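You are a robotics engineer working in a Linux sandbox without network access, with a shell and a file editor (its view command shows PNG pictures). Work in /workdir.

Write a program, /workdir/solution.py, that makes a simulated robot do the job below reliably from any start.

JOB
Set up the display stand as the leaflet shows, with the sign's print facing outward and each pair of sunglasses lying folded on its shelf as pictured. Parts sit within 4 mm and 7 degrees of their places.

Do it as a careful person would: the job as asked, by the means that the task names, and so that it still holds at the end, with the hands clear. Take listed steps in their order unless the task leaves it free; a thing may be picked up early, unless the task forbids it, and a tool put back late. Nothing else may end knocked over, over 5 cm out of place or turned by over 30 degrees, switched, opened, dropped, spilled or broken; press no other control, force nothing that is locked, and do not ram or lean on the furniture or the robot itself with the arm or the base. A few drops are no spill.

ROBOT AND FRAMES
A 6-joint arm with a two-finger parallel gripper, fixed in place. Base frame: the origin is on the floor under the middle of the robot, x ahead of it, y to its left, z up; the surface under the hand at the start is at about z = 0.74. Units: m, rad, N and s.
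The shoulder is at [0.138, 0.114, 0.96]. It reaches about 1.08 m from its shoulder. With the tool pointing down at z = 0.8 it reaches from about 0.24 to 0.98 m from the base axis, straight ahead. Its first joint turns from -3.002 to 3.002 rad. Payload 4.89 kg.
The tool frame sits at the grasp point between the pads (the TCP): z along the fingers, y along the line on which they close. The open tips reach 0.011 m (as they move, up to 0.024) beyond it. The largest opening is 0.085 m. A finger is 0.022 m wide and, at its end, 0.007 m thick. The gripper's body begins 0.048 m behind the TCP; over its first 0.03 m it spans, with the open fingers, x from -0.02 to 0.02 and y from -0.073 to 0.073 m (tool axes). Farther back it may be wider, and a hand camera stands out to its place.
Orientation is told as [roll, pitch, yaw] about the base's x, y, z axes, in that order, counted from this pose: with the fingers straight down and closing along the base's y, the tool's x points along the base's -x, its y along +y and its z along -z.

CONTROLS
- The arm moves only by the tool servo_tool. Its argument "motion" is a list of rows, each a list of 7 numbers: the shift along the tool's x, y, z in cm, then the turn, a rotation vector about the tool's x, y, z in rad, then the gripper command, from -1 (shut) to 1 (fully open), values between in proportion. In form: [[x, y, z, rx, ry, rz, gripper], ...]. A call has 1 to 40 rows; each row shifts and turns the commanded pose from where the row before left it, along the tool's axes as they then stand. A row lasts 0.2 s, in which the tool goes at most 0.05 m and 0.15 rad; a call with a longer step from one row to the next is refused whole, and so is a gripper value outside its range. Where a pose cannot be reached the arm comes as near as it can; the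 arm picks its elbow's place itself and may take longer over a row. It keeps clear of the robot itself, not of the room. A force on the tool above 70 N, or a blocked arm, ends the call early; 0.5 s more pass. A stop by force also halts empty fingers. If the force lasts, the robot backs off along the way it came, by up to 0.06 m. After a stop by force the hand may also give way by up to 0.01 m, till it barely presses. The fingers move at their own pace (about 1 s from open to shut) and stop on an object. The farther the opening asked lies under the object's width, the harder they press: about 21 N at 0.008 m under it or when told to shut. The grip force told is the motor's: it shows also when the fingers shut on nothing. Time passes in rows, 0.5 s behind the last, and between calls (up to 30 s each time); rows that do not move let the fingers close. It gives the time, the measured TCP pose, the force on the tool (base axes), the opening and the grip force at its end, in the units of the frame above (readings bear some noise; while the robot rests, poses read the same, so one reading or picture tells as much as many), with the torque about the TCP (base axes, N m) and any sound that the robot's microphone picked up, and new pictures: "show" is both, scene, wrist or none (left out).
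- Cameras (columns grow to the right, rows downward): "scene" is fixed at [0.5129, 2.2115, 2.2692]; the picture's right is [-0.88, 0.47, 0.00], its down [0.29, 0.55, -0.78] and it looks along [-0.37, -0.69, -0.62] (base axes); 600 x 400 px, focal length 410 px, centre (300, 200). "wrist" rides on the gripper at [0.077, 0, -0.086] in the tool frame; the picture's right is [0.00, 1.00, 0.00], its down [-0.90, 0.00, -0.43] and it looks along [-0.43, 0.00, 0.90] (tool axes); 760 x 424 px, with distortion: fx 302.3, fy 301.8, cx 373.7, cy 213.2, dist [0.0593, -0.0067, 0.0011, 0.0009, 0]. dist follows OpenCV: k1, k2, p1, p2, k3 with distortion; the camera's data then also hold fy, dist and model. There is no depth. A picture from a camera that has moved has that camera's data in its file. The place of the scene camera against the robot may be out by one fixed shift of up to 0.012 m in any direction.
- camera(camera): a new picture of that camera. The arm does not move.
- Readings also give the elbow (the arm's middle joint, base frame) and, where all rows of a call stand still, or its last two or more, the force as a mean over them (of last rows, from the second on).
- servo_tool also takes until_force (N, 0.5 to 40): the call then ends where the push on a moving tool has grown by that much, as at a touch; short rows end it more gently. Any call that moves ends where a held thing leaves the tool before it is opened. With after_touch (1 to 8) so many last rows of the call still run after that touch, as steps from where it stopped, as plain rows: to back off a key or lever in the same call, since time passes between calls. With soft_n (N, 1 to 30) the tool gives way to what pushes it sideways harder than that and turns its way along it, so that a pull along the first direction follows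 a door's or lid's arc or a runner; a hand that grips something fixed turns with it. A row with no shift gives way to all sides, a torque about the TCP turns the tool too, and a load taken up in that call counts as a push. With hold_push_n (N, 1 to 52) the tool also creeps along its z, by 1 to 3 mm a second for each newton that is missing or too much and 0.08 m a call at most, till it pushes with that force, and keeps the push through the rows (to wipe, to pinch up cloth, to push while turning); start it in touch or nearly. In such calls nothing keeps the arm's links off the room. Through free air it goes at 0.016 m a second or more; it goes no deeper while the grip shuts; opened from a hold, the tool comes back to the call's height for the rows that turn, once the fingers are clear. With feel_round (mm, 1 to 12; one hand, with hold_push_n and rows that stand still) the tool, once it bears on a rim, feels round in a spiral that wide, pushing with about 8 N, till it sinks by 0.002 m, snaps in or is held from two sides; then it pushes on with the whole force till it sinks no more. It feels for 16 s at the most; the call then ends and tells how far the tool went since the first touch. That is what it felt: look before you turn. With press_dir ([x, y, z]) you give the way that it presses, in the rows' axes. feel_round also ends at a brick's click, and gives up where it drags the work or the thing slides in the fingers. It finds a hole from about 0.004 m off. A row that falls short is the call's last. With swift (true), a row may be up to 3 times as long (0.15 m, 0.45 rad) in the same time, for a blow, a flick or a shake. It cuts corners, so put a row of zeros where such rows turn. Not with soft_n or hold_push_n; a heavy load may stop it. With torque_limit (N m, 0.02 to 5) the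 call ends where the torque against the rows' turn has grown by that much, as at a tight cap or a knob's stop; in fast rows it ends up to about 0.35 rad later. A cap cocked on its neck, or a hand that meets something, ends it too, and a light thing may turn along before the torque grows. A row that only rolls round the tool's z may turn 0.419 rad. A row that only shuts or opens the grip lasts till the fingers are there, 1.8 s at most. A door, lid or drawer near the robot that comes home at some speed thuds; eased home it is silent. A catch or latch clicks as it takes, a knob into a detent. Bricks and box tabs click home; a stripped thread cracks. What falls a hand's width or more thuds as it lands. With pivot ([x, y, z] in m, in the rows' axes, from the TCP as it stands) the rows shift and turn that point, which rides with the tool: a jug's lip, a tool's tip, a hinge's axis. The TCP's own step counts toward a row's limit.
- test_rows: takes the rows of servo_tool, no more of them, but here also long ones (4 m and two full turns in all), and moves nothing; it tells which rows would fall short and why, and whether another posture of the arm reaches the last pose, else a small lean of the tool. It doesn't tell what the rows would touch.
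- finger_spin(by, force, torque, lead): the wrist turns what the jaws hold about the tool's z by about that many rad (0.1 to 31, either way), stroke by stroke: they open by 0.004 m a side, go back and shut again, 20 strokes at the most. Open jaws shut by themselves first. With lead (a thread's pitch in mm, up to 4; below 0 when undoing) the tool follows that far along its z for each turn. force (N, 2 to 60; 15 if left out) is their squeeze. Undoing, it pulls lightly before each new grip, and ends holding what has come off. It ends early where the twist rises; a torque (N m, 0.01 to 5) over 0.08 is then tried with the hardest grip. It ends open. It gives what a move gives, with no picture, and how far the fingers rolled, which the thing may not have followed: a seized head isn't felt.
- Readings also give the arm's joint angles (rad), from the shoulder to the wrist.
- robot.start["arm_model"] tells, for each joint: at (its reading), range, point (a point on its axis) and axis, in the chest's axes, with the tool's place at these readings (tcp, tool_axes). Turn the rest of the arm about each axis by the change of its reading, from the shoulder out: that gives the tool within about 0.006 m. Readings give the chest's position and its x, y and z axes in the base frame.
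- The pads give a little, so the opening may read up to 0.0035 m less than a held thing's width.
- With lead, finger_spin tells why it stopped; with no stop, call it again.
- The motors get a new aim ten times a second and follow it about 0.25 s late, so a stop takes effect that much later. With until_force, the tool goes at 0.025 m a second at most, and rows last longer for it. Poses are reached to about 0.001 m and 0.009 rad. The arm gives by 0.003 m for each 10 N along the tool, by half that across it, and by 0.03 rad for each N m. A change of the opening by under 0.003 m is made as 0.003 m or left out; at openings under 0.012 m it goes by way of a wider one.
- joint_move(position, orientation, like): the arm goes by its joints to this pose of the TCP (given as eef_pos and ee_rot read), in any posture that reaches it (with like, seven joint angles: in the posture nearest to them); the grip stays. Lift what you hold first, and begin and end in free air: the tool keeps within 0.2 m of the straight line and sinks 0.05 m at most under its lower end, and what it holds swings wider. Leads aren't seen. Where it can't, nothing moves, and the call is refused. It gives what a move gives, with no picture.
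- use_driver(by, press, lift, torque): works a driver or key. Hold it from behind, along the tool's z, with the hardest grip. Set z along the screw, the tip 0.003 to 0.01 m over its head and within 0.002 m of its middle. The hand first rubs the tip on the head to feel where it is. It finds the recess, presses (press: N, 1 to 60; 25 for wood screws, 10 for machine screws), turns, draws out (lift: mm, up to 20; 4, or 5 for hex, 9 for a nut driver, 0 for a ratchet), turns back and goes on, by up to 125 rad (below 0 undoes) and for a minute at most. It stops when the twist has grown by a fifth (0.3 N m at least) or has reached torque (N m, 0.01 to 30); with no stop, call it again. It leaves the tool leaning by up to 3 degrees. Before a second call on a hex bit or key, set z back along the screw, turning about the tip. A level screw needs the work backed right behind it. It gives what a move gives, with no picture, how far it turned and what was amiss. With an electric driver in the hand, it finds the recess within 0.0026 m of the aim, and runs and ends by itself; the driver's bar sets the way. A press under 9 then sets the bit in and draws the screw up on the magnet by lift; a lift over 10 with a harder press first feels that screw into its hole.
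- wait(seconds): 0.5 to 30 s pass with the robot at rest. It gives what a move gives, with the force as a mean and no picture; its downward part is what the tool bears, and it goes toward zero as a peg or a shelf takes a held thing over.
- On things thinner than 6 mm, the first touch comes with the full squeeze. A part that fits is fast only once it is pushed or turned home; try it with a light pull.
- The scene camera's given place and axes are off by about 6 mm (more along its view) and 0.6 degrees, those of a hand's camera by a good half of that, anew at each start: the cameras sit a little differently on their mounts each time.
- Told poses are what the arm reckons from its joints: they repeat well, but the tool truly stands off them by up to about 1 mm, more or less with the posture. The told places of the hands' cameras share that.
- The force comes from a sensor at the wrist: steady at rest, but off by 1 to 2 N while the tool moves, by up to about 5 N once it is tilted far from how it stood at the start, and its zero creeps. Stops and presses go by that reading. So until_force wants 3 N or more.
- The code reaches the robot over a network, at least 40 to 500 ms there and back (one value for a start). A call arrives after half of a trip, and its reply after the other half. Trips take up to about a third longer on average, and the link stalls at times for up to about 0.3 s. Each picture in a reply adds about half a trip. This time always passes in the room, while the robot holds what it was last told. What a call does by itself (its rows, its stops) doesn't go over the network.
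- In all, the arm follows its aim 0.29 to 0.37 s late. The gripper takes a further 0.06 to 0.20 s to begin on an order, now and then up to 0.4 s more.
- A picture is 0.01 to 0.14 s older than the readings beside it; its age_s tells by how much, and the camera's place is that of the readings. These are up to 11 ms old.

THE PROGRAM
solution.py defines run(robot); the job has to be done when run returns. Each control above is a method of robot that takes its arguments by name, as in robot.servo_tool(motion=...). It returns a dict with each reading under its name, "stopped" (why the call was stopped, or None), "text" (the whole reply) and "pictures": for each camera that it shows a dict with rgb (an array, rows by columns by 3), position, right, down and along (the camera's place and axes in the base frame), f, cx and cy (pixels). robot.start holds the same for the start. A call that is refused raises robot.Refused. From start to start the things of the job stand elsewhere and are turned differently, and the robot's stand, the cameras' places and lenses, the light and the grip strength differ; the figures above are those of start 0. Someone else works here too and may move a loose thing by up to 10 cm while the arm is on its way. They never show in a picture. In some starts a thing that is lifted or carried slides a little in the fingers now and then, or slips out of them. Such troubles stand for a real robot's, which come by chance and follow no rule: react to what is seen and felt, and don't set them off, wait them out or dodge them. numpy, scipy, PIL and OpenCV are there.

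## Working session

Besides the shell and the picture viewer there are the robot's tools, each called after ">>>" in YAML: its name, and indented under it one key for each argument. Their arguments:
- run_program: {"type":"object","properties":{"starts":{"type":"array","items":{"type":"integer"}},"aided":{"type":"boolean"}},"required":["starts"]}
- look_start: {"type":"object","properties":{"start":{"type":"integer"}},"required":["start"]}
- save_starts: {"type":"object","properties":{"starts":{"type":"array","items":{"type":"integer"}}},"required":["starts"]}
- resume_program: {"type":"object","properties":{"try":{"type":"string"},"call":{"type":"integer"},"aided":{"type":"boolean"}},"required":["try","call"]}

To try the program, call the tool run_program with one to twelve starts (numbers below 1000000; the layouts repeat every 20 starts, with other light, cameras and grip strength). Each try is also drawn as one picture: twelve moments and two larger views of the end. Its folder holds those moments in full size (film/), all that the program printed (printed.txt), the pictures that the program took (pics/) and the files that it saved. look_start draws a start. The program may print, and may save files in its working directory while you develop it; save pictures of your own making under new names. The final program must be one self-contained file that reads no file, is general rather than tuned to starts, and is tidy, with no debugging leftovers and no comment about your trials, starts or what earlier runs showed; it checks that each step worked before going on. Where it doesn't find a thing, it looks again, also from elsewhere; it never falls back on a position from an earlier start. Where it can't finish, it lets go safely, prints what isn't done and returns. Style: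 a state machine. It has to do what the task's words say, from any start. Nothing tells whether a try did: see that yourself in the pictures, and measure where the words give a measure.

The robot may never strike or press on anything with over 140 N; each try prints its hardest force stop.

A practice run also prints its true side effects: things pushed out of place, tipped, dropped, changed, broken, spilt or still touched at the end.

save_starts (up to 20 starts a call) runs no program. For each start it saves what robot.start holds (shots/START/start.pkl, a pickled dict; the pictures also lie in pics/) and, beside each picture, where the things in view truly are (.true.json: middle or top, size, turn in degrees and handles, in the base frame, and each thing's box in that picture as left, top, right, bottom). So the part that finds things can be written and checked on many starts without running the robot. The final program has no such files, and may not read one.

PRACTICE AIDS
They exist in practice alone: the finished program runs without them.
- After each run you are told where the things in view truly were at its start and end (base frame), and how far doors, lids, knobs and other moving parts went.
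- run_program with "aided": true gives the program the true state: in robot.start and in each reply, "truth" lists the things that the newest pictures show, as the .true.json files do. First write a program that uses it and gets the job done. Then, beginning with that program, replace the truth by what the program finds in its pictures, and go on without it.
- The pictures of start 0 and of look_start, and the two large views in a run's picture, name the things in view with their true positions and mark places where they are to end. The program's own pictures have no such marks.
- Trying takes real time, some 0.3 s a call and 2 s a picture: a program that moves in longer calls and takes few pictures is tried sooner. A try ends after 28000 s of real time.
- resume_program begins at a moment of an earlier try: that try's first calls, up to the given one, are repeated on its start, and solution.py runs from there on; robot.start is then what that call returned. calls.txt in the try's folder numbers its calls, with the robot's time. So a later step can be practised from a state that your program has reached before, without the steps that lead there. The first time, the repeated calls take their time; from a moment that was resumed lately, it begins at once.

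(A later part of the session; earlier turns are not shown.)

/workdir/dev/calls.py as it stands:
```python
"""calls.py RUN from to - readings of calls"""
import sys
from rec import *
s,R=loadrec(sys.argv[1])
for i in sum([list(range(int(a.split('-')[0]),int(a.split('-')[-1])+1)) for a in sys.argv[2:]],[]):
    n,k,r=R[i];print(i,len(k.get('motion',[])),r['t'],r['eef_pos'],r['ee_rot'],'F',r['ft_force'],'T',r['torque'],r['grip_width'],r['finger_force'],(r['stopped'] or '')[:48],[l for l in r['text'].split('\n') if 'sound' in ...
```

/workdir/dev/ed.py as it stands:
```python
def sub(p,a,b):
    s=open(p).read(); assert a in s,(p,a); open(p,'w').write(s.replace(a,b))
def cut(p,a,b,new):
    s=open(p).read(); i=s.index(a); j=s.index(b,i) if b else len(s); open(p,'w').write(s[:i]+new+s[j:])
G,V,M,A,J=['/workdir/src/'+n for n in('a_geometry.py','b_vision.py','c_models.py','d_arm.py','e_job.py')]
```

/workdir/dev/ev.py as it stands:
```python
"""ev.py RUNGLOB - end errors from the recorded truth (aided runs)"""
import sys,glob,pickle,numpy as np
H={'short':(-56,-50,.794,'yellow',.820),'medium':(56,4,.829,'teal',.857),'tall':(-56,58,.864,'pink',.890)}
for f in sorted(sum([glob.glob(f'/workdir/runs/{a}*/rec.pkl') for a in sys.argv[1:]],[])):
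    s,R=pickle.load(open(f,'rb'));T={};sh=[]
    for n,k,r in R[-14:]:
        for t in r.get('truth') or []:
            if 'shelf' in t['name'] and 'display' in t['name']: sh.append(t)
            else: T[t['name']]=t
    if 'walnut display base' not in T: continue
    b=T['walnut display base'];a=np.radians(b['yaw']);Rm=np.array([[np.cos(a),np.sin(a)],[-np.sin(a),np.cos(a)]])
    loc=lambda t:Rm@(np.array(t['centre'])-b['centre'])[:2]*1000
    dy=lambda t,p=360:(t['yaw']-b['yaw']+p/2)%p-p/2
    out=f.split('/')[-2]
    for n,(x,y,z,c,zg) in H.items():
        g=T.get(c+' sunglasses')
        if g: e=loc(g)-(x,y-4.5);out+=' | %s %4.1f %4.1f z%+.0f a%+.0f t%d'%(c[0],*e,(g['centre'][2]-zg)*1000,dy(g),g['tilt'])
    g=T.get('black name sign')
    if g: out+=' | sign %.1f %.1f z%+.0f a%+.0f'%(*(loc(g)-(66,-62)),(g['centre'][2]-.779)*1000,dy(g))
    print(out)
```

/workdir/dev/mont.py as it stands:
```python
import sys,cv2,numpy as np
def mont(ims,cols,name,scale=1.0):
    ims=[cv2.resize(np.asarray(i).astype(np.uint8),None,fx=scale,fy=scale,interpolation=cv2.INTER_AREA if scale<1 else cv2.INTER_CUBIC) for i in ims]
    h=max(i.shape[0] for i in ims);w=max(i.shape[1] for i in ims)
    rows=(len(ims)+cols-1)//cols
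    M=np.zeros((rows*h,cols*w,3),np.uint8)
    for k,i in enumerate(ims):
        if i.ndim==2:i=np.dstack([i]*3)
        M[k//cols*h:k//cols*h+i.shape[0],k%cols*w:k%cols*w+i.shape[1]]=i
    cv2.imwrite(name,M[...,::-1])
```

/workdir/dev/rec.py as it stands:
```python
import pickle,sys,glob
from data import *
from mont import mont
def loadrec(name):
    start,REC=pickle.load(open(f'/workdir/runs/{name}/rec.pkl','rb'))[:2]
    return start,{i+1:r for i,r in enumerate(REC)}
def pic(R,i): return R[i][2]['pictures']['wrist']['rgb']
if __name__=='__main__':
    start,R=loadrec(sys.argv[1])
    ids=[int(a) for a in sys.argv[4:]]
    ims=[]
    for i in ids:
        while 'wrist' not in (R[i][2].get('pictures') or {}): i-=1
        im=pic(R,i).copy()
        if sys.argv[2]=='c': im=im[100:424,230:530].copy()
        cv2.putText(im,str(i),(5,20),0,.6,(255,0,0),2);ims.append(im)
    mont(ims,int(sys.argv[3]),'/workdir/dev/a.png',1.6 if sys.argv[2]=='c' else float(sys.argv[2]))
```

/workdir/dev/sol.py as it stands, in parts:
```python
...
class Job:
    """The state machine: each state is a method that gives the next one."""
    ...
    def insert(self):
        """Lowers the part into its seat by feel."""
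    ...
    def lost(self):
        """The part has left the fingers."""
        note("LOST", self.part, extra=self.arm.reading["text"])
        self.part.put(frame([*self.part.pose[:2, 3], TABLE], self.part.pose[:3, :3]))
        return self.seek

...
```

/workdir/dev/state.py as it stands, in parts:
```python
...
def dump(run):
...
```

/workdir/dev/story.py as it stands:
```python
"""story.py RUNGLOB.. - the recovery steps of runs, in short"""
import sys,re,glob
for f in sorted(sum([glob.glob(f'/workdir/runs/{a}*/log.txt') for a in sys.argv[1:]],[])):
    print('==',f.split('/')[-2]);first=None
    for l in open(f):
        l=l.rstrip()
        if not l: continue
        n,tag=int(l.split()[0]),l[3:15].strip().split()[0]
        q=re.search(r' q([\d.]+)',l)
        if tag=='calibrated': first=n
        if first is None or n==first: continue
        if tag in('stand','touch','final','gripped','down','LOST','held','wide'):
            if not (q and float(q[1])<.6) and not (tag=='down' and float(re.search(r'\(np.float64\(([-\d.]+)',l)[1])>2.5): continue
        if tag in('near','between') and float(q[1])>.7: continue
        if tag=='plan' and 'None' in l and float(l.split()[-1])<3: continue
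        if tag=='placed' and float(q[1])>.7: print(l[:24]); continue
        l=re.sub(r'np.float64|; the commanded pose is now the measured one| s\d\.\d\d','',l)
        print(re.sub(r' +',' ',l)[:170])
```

```bash
cd /workdir; python3 dev/story.py 023; python3 dev/ev.py 023
```

```text
== 023_start12
 45 down short pos ((18.4), [-0.8, 0.2, 0.8], True)
 46 down short pos ((18.0), [-0.1, -0.9, -1.0], True)
 47 felt short pos ([0.0026, -0.0018, -0.0003], False)
 51 placed     short pos
 72 placed     medium po
 93 placed     tall post
111 down sign ((5.4), [-0.4, -0.8, -0.7], True)
112 down sign ((3.5), [-0.1, -0.3, -0.5], True)
116 placed     sign     
130 DROP at row 19 of 27 [0.4624, -0.2657, 0.9235]
140 found sh-short q0.87 at [ 0.4898 -0.2325 0.7645] yaw 162.7 E[ 0. 0.5 -14.5] -0 t180 merit 0.76 slant 0
140 plan sh-short None 12.1
158 placed     sh-short 
172 DROP at row 10 of 19 [0.6295, -0.1554, 0.885]
182 found sh-medium q0.90 at [ 0.6411 -0.119 0.7616] yaw -155.2 E[-1. 0.5 0.5] -0 t12 merit 0.72 slant 13
200 placed sh-medium q0.19 d[ 0.6 -4.5 -0. ] r[ 1. -1.8 -2. ] E[-40.6 -26.4 50.6] 19 t0
210 found sh-medium q0.96 at [ 0.6221 -0.2707 0.78 ] yaw 128.5 E[ 0.2 -0.1 1.1] 0 t0 merit 0.73 slant 5
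228 placed     sh-medium
246 placed     sh-tall p
260 DROP at row 14 of 28 [0.4064, -0.3341, 0.8832]
270 found yellow su q1.00 at [ 0.4303 -0.3845 0.7624] yaw -92.3 E[ 0.5 0.5 -0.4] -0 t21 merit 0.80 slant 22
270 plan yellow su None 8.1
280 plan yellow su None 8.1
282 near yellow su q0.32 d[ 6.1 -0.7 -3. ] r[0.9 0.4 5.8] E[-1.2 -4.6 -3.7] -9 t19
292 found yellow su q1.00 at [ 0.4427 -0.3861 0.7612] yaw -77.1 E[ 0.3 0.9 -0.5] -0 t19 merit 0.76 slant 18
292 plan yellow su None 8.9
310 placed yellow su q0.14 d[-3.9 -3. -0.8] r[-0.1 1.9 -0.9] E[-31.3 4. -1.6] -5 t48
320 stand base q0.23 d[ 193. -161.6 0.3] r[ 0. 0. -116.8] E[-78.6 239.4 -0.1] -117 t0
320 stand base q0.13 d[ 5.8 -3.7 0.4] r[ 0. 0. -75.4] E[1.7 6.9 0. ] -76 t0
320 stand base q0.19 d[ 187.5 -145.1 0.4] r[ 0. 0. 90.] E[ -26.6 -235.9 -0. ] 90 t0
334 GAVE UP yellow sunglasses {'approach': 4, 'drop': 2, 'bring': 2, 'seek': 3, 'insert': 1, 'survey': 2}
348 DROP at row 18 of 29 [0.5458, -0.3274, 0.9212]
358 stand base q0.55 d[-0.1 0.1 -0.1] r[ 0. 0. -0.] E[ 0.6 0.2 -0.7] -0 t0
358 stand base q0.55 d[-0.1 0. 0.1] r[ 0. 0. -0.] E[ 0.6 0.2 -0.5] -0 t0
358 stand base q0.55 d[-0.1 0. 0.1] r[ 0. 0. -0.1] E[ 0.6 0.2 -0.5] -0 t0
358 stand base q0.15 d[108.1 -81.5 0.6] r[ 0. 0. -32.6] E[121.4 61.4 0.1] -33 t0
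358 stand base q0.14 d[ 80.4 -202.9 0.5] r[ 0. 0. -155.8] E[-105.2 191.8 -0.1] -156 t0
372 GAVE UP teal sunglasses {'approach': 1, 'drop': 1, 'bring': 1, 'seek': 1, 'survey': 2}
386 DROP at row 9 of 24 [0.312, -0.2973, 0.9271]
396 found pink sung q0.92 at [ 0.3523 -0.3121 0.7512] yaw -107.6 E[0.2 0.2 1. ] 0 t155 merit 0.66 slant 151
396 plan pink sung 0 6.0
404 plan pink sung 0 7.2
413 landing pink sung (array([ 0.349, -0.716, 0.758]), 0, 9)
415 landed pink sung ((2.0), [-2.9, 4.3, 2.8])
416 laid pink sung
428 found pink sung q1.00 at [ 0.3457 -0.7174 0.7577] yaw 113.6 E[-0.3 0.4 -0.3] -0 t1 merit 0.91 slant 0
441 stand base q0.42 d[-0.2 -1.3 -0. ] r[ 0. 0. -0.5] E[ 1.2 -1.1 -0.6] -1 t0
449 stand base q0.43 d[ 8.4 -5.8 0.5] r[ 0. 0. -0.5] E[10.9 -0.3 -0.1] -1 t0
449 stand base q0.35 d[ 33. -20.3 0.5] r[ 0. 0. -0.3] E[39.5 0.1 -0.1] -1 t0
449 landing pink sung (array([ 0.349, -0.716, 0.758]), None, 1)
451 landed pink sung ((-0.2), [0.0, -0.6, 0.4])
463 found pink sung q1.00 at [ 0.35 -0.7161 0.7573] yaw -77.3 E[ 0.3 0.9 -0.7] -0 t1 merit 0.91 slant 0
476 stand base q0.41 d[-0.2 -1. 0. ] r[ 0. 0. -0.4] E[ 1. -0.8 -0.5] -1 t0
484 stand base q0.45 d[ 8.3 -5.8 0.6] r[ 0. 0. -0.4] E[10.8 -0.4 0. ] -1 t0
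484 stand base q0.23 d[ 29.2 -22.5 0.7] r[ 0. 0. -2.5] E[37.4 -2.3 0.1] -3 t0
484 landing pink sung (array([ 0.349, -0.716, 0.758]), None, 1)
486 landed pink sung ((-1.4), [0.2, -0.8, 0.1])
498 found pink sung q0.99 at [ 0.3511 -0.7156 0.7575] yaw -79.7 E[-0.3 0.1 -0.5] 0 t1 merit 0.90 slant 0
511 stand base q0.42 d[-0.1 -1.3 0. ] r[ 0. 0. -0.5] E[ 1.3 -1. -0.5] -1 t0
516 placed     pink sung
525 stand base q0.18 d[ 79.4 -175.2 0.5] r[ 0. 0. -170.4] E[-138.9 133.7 -0.1] -171 t0
525 stand base q0.15 d[ 90.9 -194.8 0.6] r[ 0. 0. -150.3] E[-96.5 192.6 0.1] -150 t0
525 stand base q0.14 d[ 53. -199.4 0.6] r[ 0. 0. -171.4] E[-126.3 163.7 -0. ] -172 t0
525 final sh-short q0.41 d[ 7.4 1.7 -2.5] r[-0.1 -0.2 2.5] E[ 6.1 -0.1 -12. ] 2 t162
534 stand base q0.56 d[ 0.4 -0.1 -0.2] r[0. 0. 0.1] E[ 1.1 0.3 -0.8] -0 t0
534 stand base q0.56 d[ 0.4 -0.1 -0.2] r[0. 0. 0.1] E[ 1.1 0.3 -0.7] -0 t0
534 stand base q0.18 d[ 43.6 -199.9 0.4] r[ 0. 0. -174.1] E[-125.3 162.1 -0.2] -174 t0
534 stand base q0.17 d[ 96.8 -199.8 0.6] r[ 0. 0. -146.2] E[-88.3 204.2 0. ] -146 t0
534 stand base q0.17 d[ 96.9 -88.1 0.5] r[ 0. 0. -43.3] E[111.3 70.3 -0.1] -43 t0
534 found sh-short q0.65 at [ 0.4577 -0.2571 0.7906] yaw -31.2 E[ -2.1 -0.2 -13.6] -0 t162 merit 0.65 slant 17
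534 plan sh-short None 4.6
552 stand base q0.54 d[-0.5 -0.5 -0.2] r[0. 0. 0.5] E[ 0.6 -0.4 -0.5] 0 t0
552 placed sh-short q0.31 d[2. 0.5 0.8] r[ 0.5 -1.2 -2.5] E[-11.9 0.3 -8.2] 2 t162
562 stand base q0.56 d[ 0.1 -0.4 -0.4] r[0. 0. 0.] E[ 1. -0.1 -0.6] -0 t0
562 stand base q0.19 d[ 130.7 -107.2 0.2] r[ 0. 0. -42.8] E[139.3 96.9 -0. ] -43 t0
562 stand base q0.56 d[ 0.1 -0.4 -0.5] r[0. 0. 0.] E[ 1. -0. -0.8] -0 t0
562 stand base q0.13 d[ 51.8 -199.9 0.2] r[ 0. 0. -168.9] E[-118.4 169.6 -0. ] -169 t0
562 stand base q0.19 d[ 133.1 -126.7 0.3] r[ 0. 0. -53.2] E[139.2 121. 0. ] -53 t0
562 found sh-short q0.99 at [ 0.4583 -0.2599 0.7889] yaw -35.6 E[ 0.3 -0.4 -14.7] 0 t162 merit 0.99 slant 18
562 plan sh-short None 3.0
580 placed     sh-short 
== 023_start15
 48 placed     short pos
 61 held medium po q0.57 d[-1. 0.3 -0. ] r[-0.3 -0.6 -0. ] E[-0.3 -1.1 22.2] 0 t0
 69 placed     medium po
 90 placed     tall post
111 placed     sign     
129 placed     sh-short 
147 placed     sh-medium
161 held sh-tall p q0.34 d[-0.2 0.6 2.6] r[-0.2 -0.9 -0.5] E[-8.1 0.6 1.6] 0 t1
166 placed     sh-tall p
180 DROP at row 15 of 25 [0.2949, -0.386, 0.8857]
190 found yellow su q0.62 at [ 0.2917 -0.4385 0.7593] yaw -45.4 E[ 0.1 0.7 -0.7] 1 t83 merit 0.48 slant 85
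190 plan yellow su None inf
193 nudged yellow su
203 found yellow su q0.63 at [ 0.2937 -0.4371 0.7598] yaw -46.9 E[-0.1 0.2 -0.3] 0 t83 merit 0.49 slant 85
203 plan yellow su None inf
206 nudged yellow su
216 found yellow su q0.63 at [ 0.296 -0.4364 0.7594] yaw -47.7 E[ 0.4 0.5 -0.3] 0 t83 merit 0.48 slant 85
216 plan yellow su None inf
219 nudged yellow su
229 found yellow su q0.64 at [ 0.2984 -0.4353 0.7592] yaw -48.4 E[-0.2 0.8 -0.7] -0 t83 merit 0.49 slant 85
229 plan yellow su None inf
232 nudged yellow su
242 found yellow su q0.64 at [ 0.2982 -0.4352 0.7594] yaw -48.4 E[-0.4 0.5 -0.7] -0 t83 merit 0.49 slant 85
242 plan yellow su None inf
245 nudged yellow su
255 found yellow su q0.65 at [ 0.2983 -0.4353 0.7591] yaw -48.4 E[-0.3 0.8 -0.8] -0 t83 merit 0.50 slant 85
255 plan yellow su None inf
258 nudged yellow su
258 GAVE UP yellow sunglasses {'approach': 7, 'drop': 1, 'bring': 1, 'seek': 7}
271 DROP at row 16 of 40 [0.2645, -0.5353, 0.9206]
281 found teal sung q1.00 at [ 0.2704 -0.5469 0.7642] yaw 129.8 E[-0.2 -0.3 -0.8] -0 t0 merit 0.85 slant 0
299 placed     teal sung
313 DROP at row 5 of 21 [0.1879, -0.4703, 0.9266]
323 found pink sung q1.00 at [ 0.1917 -0.4758 0.7649] yaw -114.7 E[-0.4 0.5 -0.1] 0 t7 merit 0.84 slant 6
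341 placed     pink sung
351 found pink sung q0.96 at [ 0.3856 -0.2895 0.8897] yaw -48.3 E[-0.6 0. -0.3] -0 t1 merit 0.96 slant 0
369 placed     pink sung
== 023_start4
 48 placed     short pos
 69 placed     medium po
 90 placed     tall post
111 placed     sign     
125 DROP at row 8 of 21 [0.6383, -0.1218, 0.854]
135 found sh-short q1.00 at [ 0.6469 -0.1087 0.757 ] yaw 43.5 E[0.1 0.3 1. ] -0 t0 merit 0.87 slant 0
135 plan sh-short None 4.2
142 between sh-short q0.61 d[-0. 0. 0.1] r[-0. 0. -0.] E[ 2.5 -0.2 -0.3] -10 t0
143 plan sh-short None 6.3
149 between sh-short q0.64 d[-0. 0. 0.] r[0. 0. 0.] E[ 4. 0.9 -2.8] -10 t16
150 plan sh-short None 7.8
156 bumped sh-short
157 plan sh-short None 4.3
160 near sh-short q0.70 d[-0.3 1.3 -1.4] r[-1.7 -2.3 0.3] E[-3.7 1.8 -1.6] 1 t7
173 down sh-short ((13.0), [0.0, 0.2, 0.7], True)
174 down sh-short ((12.8), [0.0, 0.3, 0.7], True)
175 !! stopped in row 4: it sank and bears again, or is held from two sides
175 felt sh-short ([-0.0027, 0.0013, -0.0152], True)
179 placed     sh-short 
182 near sh-medium q0.39 d[10.5 -9.2 -1.7] r[-2.1 -0.4 -1.2] E[ 3.6 -45.6 4. ] -17 t0
192 found sh-medium q0.99 at [ 0.6996 -0.0925 0.7568] yaw 60.9 E[ 0.8 -0.2 0.8] -0 t0 merit 0.92 slant 0
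206 DROP at row 9 of 25 [0.6457, -0.1229, 0.8885]
216 found sh-medium q0.99 at [ 0.6629 -0.1097 0.757 ] yaw 36.4 E[0.1 0.4 1. ] 0 t0 merit 0.93 slant 0
231 down sh-medium ((13.8), [-0.1, 0.3, 0.2], True)
232 down sh-medium ((13.7), [0.2, 0.3, 0.9], True)
233 felt sh-medium ([0.0015, -0.0014, -0.0002], False)
237 placed sh-medium q0.06 d[-0.2 1.2 1.5] r[ 0.1 -2.5 -7.1] E[-17.1 -1.1 -0.3] -7 t58
261 GAVE UP shelf for the medium post {'approach': 3, 'seek': 3, 'drop': 2, 'bring': 2, 'insert': 1, 'survey': 2}
279 placed     sh-tall p
293 DROP at row 19 of 28 [0.5557, -0.2619, 0.9275]
303 found yellow su q0.92 at [ 0.5579 -0.4197 0.7442] yaw 50.2 E[0.1 1.2 0.2] 0 t161 merit 0.67 slant 161
303 plan yellow su 161 24.1
312 found yellow su q0.99 at [ 0.558 -0.4192 0.7431] yaw 50.2 E[0.5 0.7 1. ] 0 t161 merit 0.75 slant 167
312 plan yellow su 0 31.9
321 found yellow su q0.99 at [ 0.5578 -0.4193 0.7428] yaw 50.2 E[0.3 0.6 1.3] 0 t161 merit 0.76 slant 166
321 plan yellow su 0 31.6
330 found yellow su q0.99 at [ 0.5579 -0.4191 0.7437] yaw 50.2 E[0.5 0.7 0.4] 0 t161 merit 0.74 slant 166
330 plan yellow su 0 31.4
339 found yellow su q0.99 at [ 0.5579 -0.4193 0.7436] yaw 50.2 E[0.4 0.8 0.6] 0 t161 merit 0.74 slant 167
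339 plan yellow su 0 31.9
348 found yellow su q1.00 at [ 0.5579 -0.4192 0.7432] yaw 50.2 E[0.5 0.6 1. ] 0 t161 merit 0.74 slant 167
348 plan yellow su 0 31.7
348 GAVE UP yellow sunglasses {'approach': 7, 'drop': 1, 'bring': 1, 'seek': 7}
362 DROP at row 14 of 22 [0.3701, -0.3326, 0.9292]
372 found pink sung q0.98 at [ 0.3589 -0.3593 0.7663] yaw 136.3 E[-0.1 0.3 0.3] 0 t10 merit 0.89 slant 9
390 placed     pink sung
023_start12 | y 106.3 42.7 z-32 a-6 t82 | t 58.0 -121.2 z-95 a-115 t92 | p  3.5 -1.1 z+0 a-2 t1 | sign 0.8 -0.6 z+0 a+0
023_start15 | y 50.0 -56.1 z-60 a-1 t83 | t  0.7 -1.8 z+0 a+1 t0 | p  1.8 -1.6 z+0 a-1 t1 | sign -0.1 -0.8 z+0 a+0
023_start4 | y -116.8 87.2 z-76 a-71 t161 | t -85.8 257.6 z-92 a+95 t0 | p  1.0  0.6 z+0 a+0 t1 | sign 0.5 -0.1 z+0 a+0
```

```bash
cd /workdir
cat dev/state.py dev/views.py dev/crop.py; python3 dev/state.py 023_start12; python3 dev/state.py 023_start15; python3 dev/state.py 023_start4; ls dev/states
```

```text
"""state.py RUN - saves the job's state at each LOST of a run to dev/states/RUN_call.pkl (with the views of the seek that follows)"""
import sys,os,pickle,importlib.util,numpy as np
from replay import Fake
def dump(run):
    sp=importlib.util.spec_from_file_location('S',f'/workdir/runs/{run}/solution.py');S=importlib.util.module_from_spec(sp);sp.loader.exec_module(S)
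    start,REC=pickle.load(open(f'/workdir/runs/{run}/rec.pkl','rb'))[:2]
    job=S.Job(S.Tap(Fake(start,REC)));lost=S.Job.lost
    def hook(self):
        nxt=lost(self);n=len(S.REC)
        things=[self.base,self.leaflet]+self.trays+self.parts+getattr(self,'skipped',[])
        pics=[r for _,k,r in REC[n:n+14] if 'show' in k][:4]
        st=dict(mount=self.arm.camera.mount,cast=self.arm.camera.cast,clearings=self.clearings,part=self.part.name,
            things={t.name:(t.pose,t.holder is self.base) for t in things},skipped=[p.name for p in getattr(self,'skipped',[])],pics=pics,command=self.arm.command)
        pickle.dump(st,open(f'/workdir/dev/states/{run}_{n}.pkl','wb'));print(run,n,self.part.name)
        return nxt
    S.Job.lost=hook
    try: job.run()
    except StopIteration: pass
os.makedirs('/workdir/dev/states',exist_ok=True)
for r in sys.argv[1:]: dump(r)
"""views.py RUN call tag [part] [radius px] - all views of one fit, cropped round the part"""
import sys,os
from replay import *
run,n,tag=sys.argv[1],int(sys.argv[2]),sys.argv[3];name=sys.argv[4] if len(sys.argv)>4 else '';r=int(sys.argv[5]) if len(sys.argv)>5 else 90
S,job,cap=replay(run,os.environ.get('CUR'),n)
ims=[]
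for c in cap:
    if c[0]==n and c[1]==tag and name in c[2].name:
        e,p,views,l,b,kw=c[3].args;sc=200/r
        for v in views:
            u=v.project(c[3].pose[:3,3])
            if not v.sees(c[3].pose[None,:3,3])[0]: continue
            im=overlay(S,e,c[3].pose,v,b,sc);im=cv2.copyMakeBorder(im,200,200,200,200,0);x,y=(u*sc).astype(int)
            ims.append(im[y:y+400,x:x+400].copy())
mont(ims[:8],4,'/workdir/dev/a.png')
"""crop.py RUN x,y,z radius_m calls.. - crops round a world point"""
import sys
from replay import *
import sol as S
run=sys.argv[1];P=np.array(eval(sys.argv[2]));R=float(sys.argv[3])
start,REC=pickle.load(open(f'/workdir/runs/{run}/rec.pkl','rb'))[:2]
cam=S.Camera();ims=[]
for i in map(int,sys.argv[4:]):
    while 'show' not in REC[i-1][1]: i-=1
    v=S.View(cam,REC[i-1][2]);u=v.project(P);r=R*302/np.linalg.norm(v.eye-P);sc=200/r
    M=np.array([[sc,0,200-u[0]*sc],[0,sc,200-u[1]*sc]])
    im=cv2.warpAffine(REC[i-1][2]['pictures']['wrist']['rgb'],M,(400,400),flags=cv2.INTER_CUBIC)
    cv2.putText(im,str(i),(5,20),0,.6,(255,0,0),2);ims.append(im)
mont(ims,4,'/workdir/dev/a.png')
023_start12 130 shelf for the short post
023_start12 172 shelf for the medium post
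023_start12 260 yellow sunglasses
023_start12 348 teal sunglasses
023_start12 386 pink sunglasses
023_start15 180 yellow sunglasses
023_start15 271 teal sunglasses
023_start15 313 pink sunglasses
023_start4 125 shelf for the short post
023_start4 206 shelf for the medium post
023_start4 293 yellow sunglasses
023_start4 362 pink sunglasses
017_start1_178.pkl
017_start1_224.pkl
017_start1_289.pkl
017_start1_331.pkl
017_start1_373.pkl
017_start1_41.pkl
017_start1_411.pkl
017_start1_86.pkl
023_start12_130.pkl
023_start12_172.pkl
023_start12_260.pkl
023_start12_348.pkl
023_start12_386.pkl
023_start15_180.pkl
023_start15_271.pkl
023_start15_313.pkl
023_start4_125.pkl
023_start4_206.pkl
023_start4_293.pkl
023_start4_362.pkl
```

```bash
cd /workdir && python3 - <<'E'
import sys; sys.path.insert(0,'dev')
from ed import *
p='dev/state.py'
sub(p,'lost=S.Job.lost','lost=S.Job.seek')
sub(p,'nxt=lost(self);n=len(S.REC)','n=len(S.REC)\n        if only and n not in only: return lost(self)')
sub(p,"(t.pose,t.holder","(t.last if t is self.part else t.pose,t.holder")
sub(p,'return nxt','return lost(self)')
sub(p,'S.Job.lost=hook','S.Job.seek=hook')
sub(p,'def dump(run):','def dump(run,only):')
sub(p,'for r in sys.argv[1:]: dump(r)',"for r in sys.argv[1:]: dump(r.split(':')[0],[int(x) for x in r.split(':')[1].split(',')] if ':' in r else None)")
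E
python3 dev/state.py 023_start12:310,200 023_start4:237
python3 dev/crop.py 023_start12 0.49,-0.2325,0.77 0.11 134 136 138 140; cp dev/a.png dev/b.png
python3 dev/crop.py 023_start12 0.559,-0.403,0.76 0.1 352 354 356 358; cp dev/a.png dev/c.png
python3 dev/crop.py 023_start4 0.47,-0.219,0.833 0.11 241 243 245 247;  cp dev/a.png dev/d.png
python3 dev/crop.py 023_start4 0.558,-0.419,0.75 0.15 297 299 301 303
python3 -c "
import cv2,numpy as np
cv2.imwrite('dev/a.png',np.vstack([cv2.imread(f'dev/{n}.png') for n in 'bcda']))"
```

```text
023_start12 200 shelf for the medium post
023_start12 310 yellow sunglasses
023_start4 237 shelf for the medium post
```

View /workdir/dev/a.png

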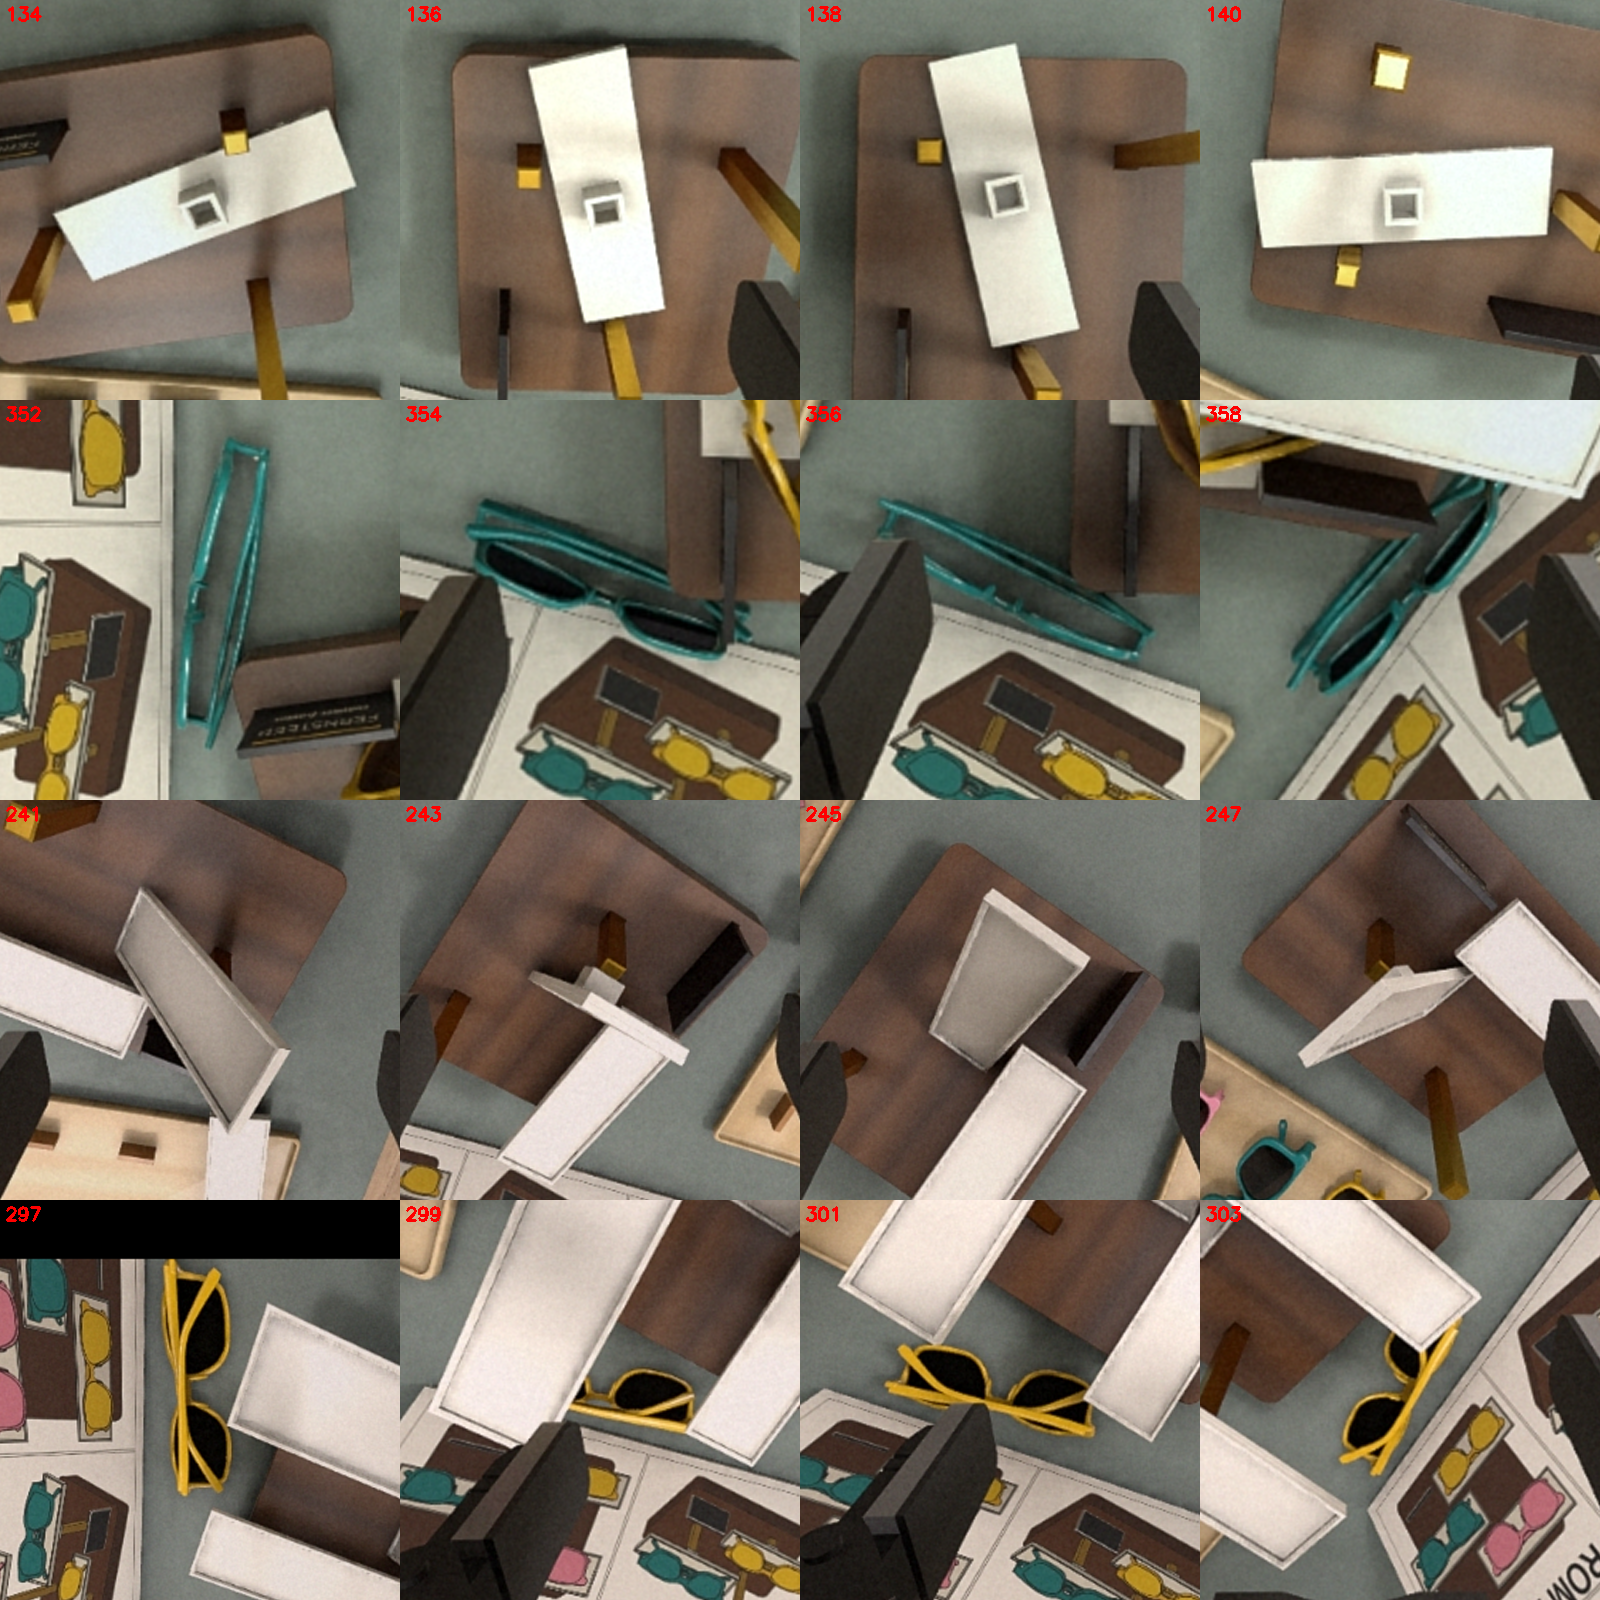

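```bash
cd /workdir && awk '$1>=216 && $1<=237' runs/023_start4/log.txt | cut -c1-150; echo; awk '$1>=135 && $1<=179' runs/023_start4/log.txt | cut -c1-150;  echo; awk '$1>=182 && $1<=200' runs/023_start12/log.txt | cut -c1-150; echo; awk '$1>=329 && $1<=352' runs/023_start15/log.txt | cut -c1-150; python3 dev/calls.py 023_start4 229-235
```

```text
216 stand      base     q0.85 s0.58 d[ 0.  -0.3 -0.1] r[0. 0. 0.] E[ 0.4 -0.1  0.7] -0 t0 
216 found      sh-medium q0.99 s1.00 at [ 0.6629 -0.1097  0.757 ] yaw 36.4 E[0.1 0.4 1. ] 0 t0 merit 0.93 slant 0
216 plan       sh-medium None 0.9
219 near       sh-medium q0.92 s0.60 d[-0.3  0.6 -1.2] r[-0.  -0.   0.2] E[ 0.2  1.  -0.3] 1 t0 
221 near       sh-medium q0.91 s0.73 d[-5.  -4.3  0.6] r[ 0.   0.  -0.3] E[-6.4  0.5  0.3] 0 t0 
223 between    sh-medium q0.92 s0.73 d[ 0.   0.1 -0.3] r[-0. -0.  0.] E[-6.3  0.6  0. ] 0 t0 
224 gripped    sh-medium (0.0479, 22.4, [0.3, 0.1, 1.3])
227 held       sh-medium q0.85 s0.45 d[0.2 0.1 0. ] r[-0.1  0.2 -0.1] E[-6.4  0.7  0.2] 0 t0 
229 held       sh-medium q0.93 s0.45 d[ 0.2  0.1 -0.2] r[-0.   0.3 -0. ] E[-5.8  0.1  0.5] -1 t1 
229 stand      base     q0.79 s0.26 d[-0.4  0.5 -0.1] r[0.  0.  0.2] E[1.  0.  0.6] -0 t0 
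231 down       sh-medium (np.float64(13.8), [-0.1, 0.3, 0.2], True)
232 down       sh-medium (np.float64(13.7), [0.2, 0.3, 0.9], True)
233 felt       sh-medium ([0.0015, -0.0014, -0.0002], False)
234 down       sh-medium (np.float64(-5.9), [1.3, -0.9, 9.0], False)
237 stand      base     q0.84 s0.38 d[0.2 0.1 0.2] r[ 0.  0. -0.] E[ 1.  -0.2  0.8] -0 t0 
237 placed     sh-medium q0.06 s0.82 d[-0.2  1.2  1.5] r[ 0.1 -2.5 -7.1] E[-17.1  -1.1  -0.3] -7 t58 

135 stand      base     q0.91 s0.65 d[-0.1  0.1 -0. ] r[ 0.   0.  -0.1] E[-0.2  0.1  0.6] -0 t0 
135 found      sh-short  q1.00 s1.00 at [ 0.6469 -0.1087  0.757 ] yaw 43.5 E[0.1 0.3 1. ] -0 t0 merit 0.87 slant 0
135 plan       sh-short  None 4.2
138 near       sh-short  q0.96 s0.76 d[ 1.8  0.2 -1.7] r[ 0.   0.  -0.7] E[ 1.6 -0.7 -0.8] -1 t0 
140 near       sh-short  q0.78 s1.00 d[-0.7  1.   0.5] r[-0.  -0.   0.7] E[ 1.8  0.4 -0.3] -0 t0 
142 between    sh-short  q0.61 s1.00 d[-0.   0.   0.1] r[-0.  0. -0.] E[ 2.5 -0.2 -0.3] -10 t0 
143 plan       sh-short  None 6.3
145 near       sh-short  q0.84 s0.82 d[-0.5 -1.3  0.1] r[ 0.  -0.   9.8] E[ 1.1 -1.  -0.3] -1 t0 
147 near       sh-short  q0.84 s1.00 d[-0.8  0.5  0.4] r[-0.   0.   0.6] E[ 1.  -0.1  0.1] 0 t0 
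149 between    sh-short  q0.64 s1.00 d[-0.  0.  0.] r[0. 0. 0.] E[ 4.   0.9 -2.8] -10 t16 
150 plan       sh-short  None 7.8
153 near       sh-short  q0.95 s0.60 d[-1.  -1.9  2.1] r[-0.  -0.   6.8] E[ 0.6  0.7 -0.8] -0 t7 
155 near       sh-short  q0.81 s0.73 d[-2.6 -4.6  0.3] r[-2.1 -6.   0.4] E[-4.7  0.7 -0.3] 0 t7 
156 bumped     sh-short  
157 plan       sh-short  None 4.3
160 near       sh-short  q0.70 s0.81 d[-0.3  1.3 -1.4] r[-1.7 -2.3  0.3] E[-3.7  1.8 -1.6] 1 t7 
162 near       sh-short  q0.75 s0.77 d[-0.3 -1.9  1.7] r[ 0.9  0.7 -0.2] E[-5.4  0.9  0.1] 0 t7 
164 between    sh-short  q0.78 s0.77 d[ 0.2  0.3 -0.2] r[ 0.3  0.8 -0.1] E[-5.   0.8 -0.2] 0 t7 
166 gripped    sh-short  (0.0479, 21.9, [0.1, 0.1, 0.5])
169 held       sh-short  q0.73 s0.55 d[ 0.1 -0.1  0.1] r[ 0.2 -0.1 -0. ] E[-5.4 -0.8  0. ] 0 t7 
169   wide     sh-short  q0.97 s0.63 d[-9.   1.9  8.3] r[-0.1 -0.9 -0.2] E[ 3.6  1.1 -8.2] 0 t7 
171 held       sh-short  q0.66 s0.83 d[-1.   0.4  1.1] r[-0.3 -0.5  0.1] E[  4.2   2.5 -10. ] -0 t1 
171   wide     sh-short  q0.94 s0.57 d[ 8.9 -1.9 -8.4] r[0.1 0.8 0.2] E[-5.5  0.3 -0.3] -0 t1 
171 stand      base     q0.72 s0.18 d[-0.1  0.4 -0. ] r[ 0.   0.  -0.1] E[ 0.2 -0.   0.6] -0 t0 
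173 down       sh-short  (np.float64(13.0), [0.0, 0.2, 0.7], True)
174 down       sh-short  (np.float64(12.8), [0.0, 0.3, 0.7], True)
175 !! stopped in row 4: it sank and bears again, or is held from two sides; the commanded pose is now the measured one 
175 felt       sh-short  ([-0.0027, 0.0013, -0.0152], True)
176 down       sh-short  (np.float64(-2.4), [0.3, 0.6, 1.8], True)
179 stand      base     q0.97 s0.23 d[-0.1 -0.4  0.2] r[ 0.   0.  -0.2] E[ 0.7 -0.2  0.8] -0 t0 
179 placed     sh-short  q1.00 s1.00 d[ 0.3  0.1 -1.4] r[0.1 0.1 0.1] E[-0.5  0.5  0.5] -0 t0 
179 plan       sh-medium None 0.3

182 stand      base     q0.88 s0.55 d[ 0.1 -0.2 -0.3] r[0.  0.  0.2] E[ 0.7  0.2 -0.3] 0 t0 
182 found      sh-medium q0.90 s1.00 at [ 0.6411 -0.119   0.7616] yaw -155.2 E[-1.   0.5  0.5] -0 t12 merit 0.72 slant 13
182 plan       sh-medium None 2.9
185 near       sh-medium q0.97 s0.56 d[-1.5 -0.4 -1. ] r[-0.2 -0.9 -0.2] E[ 0.6  0.1 -0.5] -0 t12 
187 near       sh-medium q0.95 s0.70 d[1.1 0.3 0.7] r[0.  0.7 0.2] E[-0.5  0.4  0.2] -0 t12 
189 between    sh-medium q0.95 s0.70 d[ 0.2 -0.   0.1] r[0.  0.2 0. ] E[-0.7  0.6  0.3] -0 t12 
190 gripped    sh-medium (0.0479, 29.2, [-1.9, 0.5, 0.6])
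193 held       sh-medium q1.00 s0.50 d[-0.  -0.1  0.3] r[ 0.1 -0.3 -0.3] E[-1.   0.6 -0.1] 0 t12 
195 held       sh-medium q0.73 s0.50 d[-0.2  0.1  0.2] r[-0.  -0.1 -0.1] E[-0.4  0.6  0.4] -0 t1 
195   wide     sh-medium q0.93 s0.50 d[5.  0.  0.3] r[ 0.2  0.4 -0.1] E[-5.6  0.5  0.2] -0 t1 
195 stand      base     q0.75 s0.23 d[ 0.   0.1 -0. ] r[ 0.   0.  -0.2] E[ 0.7  0.3 -0.4] -0 t0 
197 down       sh-medium (np.float64(-3.3), [0.2, -1.2, 5.2], False)
200 stand      base     q0.80 s0.26 d[ 0.2  0.  -0.1] r[ 0.   0.  -0.1] E[ 0.8  0.4 -0.5] -0 t0 
200 placed     sh-medium q0.19 s0.72 d[ 0.6 -4.5 -0. ] r[ 1.  -1.8 -2. ] E[-40.6 -26.4  50.6] 19 t0 

330 between    pink sung q0.99 s1.00 d[ 0.  -0.1 -0.1] r[-0.3 -0.1 -0. ] E[-0.7  0.4  0.3] 0 t7 
331 gripped    pink sung (0.0412, 33.4, [-0.3, 0.1, 1.9])
334 held       pink sung q1.00 s0.67 d[-0.4  0.2  0.1] r[-1.  -0.9  0.3] E[0.1 0.2 0.3] 0 t7 
336 held       pink sung q0.93 s0.67 d[-0.   0.3 -0.5] r[-1.9 -0.3  0.2] E[-0.8  0.7  0.3] 1 t2 
336 stand      base     q1.00 s0.12 d[ 0.2 -1.1 -0.1] r[ 0.   0.  -0.5] E[ 0.4 -0.7 -0.2] -0 t0 
338 down       pink sung (np.float64(-0.5), [-0.3, -0.1, 0.2], True)
341 stand      base     q0.82 s0.28 d[ 0.2  0.5 -0.4] r[0.  0.  0.4] E[ 0.2 -0.2 -0.6] 0 t0 
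341 placed     pink sung q1.00 s1.00 d[ 2.5 -1.4  1.2] r[ 0.8  1.3 -1.4] E[-1.  -0.   0.4] -0 t1 
351 stand      base     q0.85 s0.60 d[-0.4  0.5  0.2] r[0. 0. 0.] E[-0.4 -0.2 -0.5] 0 t0 
351 found      pink sung q0.96 s1.00 at [ 0.3856 -0.2895  0.8897] yaw -48.3 E[-0.6  0.  -0.3] -0 t1 merit 0.96 slant 0
351 plan       pink sung None 0.1
229 1 507.1 [0.4823, -0.2383, 0.8883] [-0.004, -0.007, -1.039] F [0.4, 0.3, 0.0] T [-0.04, 0.05, 0.01] 0.0479 21.7  []
230 9 509.8 [0.4734, -0.2239, 0.867] [-0.003, -0.009, -1.03] F [-0.2, 0.0, 0.0] T [0.0, -0.05, 0.01] 0.0479 21.6  []
231 15 511.8 [0.4733, -0.2237, 0.8629] [-0.002, -0.007, -1.03] F [-0.1, 0.3, 0.2] T [-0.05, -0.02, 0.01] 0.0479 21.5 stopped in row 7: the force on the tool changed  []
232 13 513.4 [0.4738, -0.224, 0.8628] [-0.002, -0.005, -1.03] F [0.2, 0.3, 0.9] T [-0.01, 0.04, 0.0] 0.0479 21.3 stopped in row 4: the force on the tool changed  []
233 4 530.9 [0.4752, -0.2251, 0.8624] [-0.002, 0.0, -1.051] F [-1.7, 1.1, 8.3] T [0.21, 0.15, 0.0] 0.0479 21.3  []
234 13 534.3 [0.4754, -0.2262, 0.8432] [0.005, -0.005, -1.015] F [1.3, -0.9, 9.0] T [0.18, 0.16, 0.0] 0.0479 21.7  []
235 1 536.2 [0.4753, -0.2261, 0.8428] [0.005, -0.005, -1.015] F [0.4, -0.2, 0.8] T [0.04, 0.07, 0.01] 0.0619 0.1  []
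```

```bash
cd /workdir; SC=1.05 CROP=130,630,0,424 COLS=3 python3 dev/replay.py 023_start4 219:near 221:near 229:held 155:near 169:held 169:wide; cp dev/a.png dev/b.png; SC=1.05 CROP=130,630,0,424 COLS=3 python3 dev/replay.py 023_start12 193:held 195:held 195:wide; python3 -c "
import cv2,numpy as np
cv2.imwrite('dev/a.png',np.vstack([cv2.imread(f'dev/{n}.png') for n in 'ba']))"
```

```text
(no output)
```

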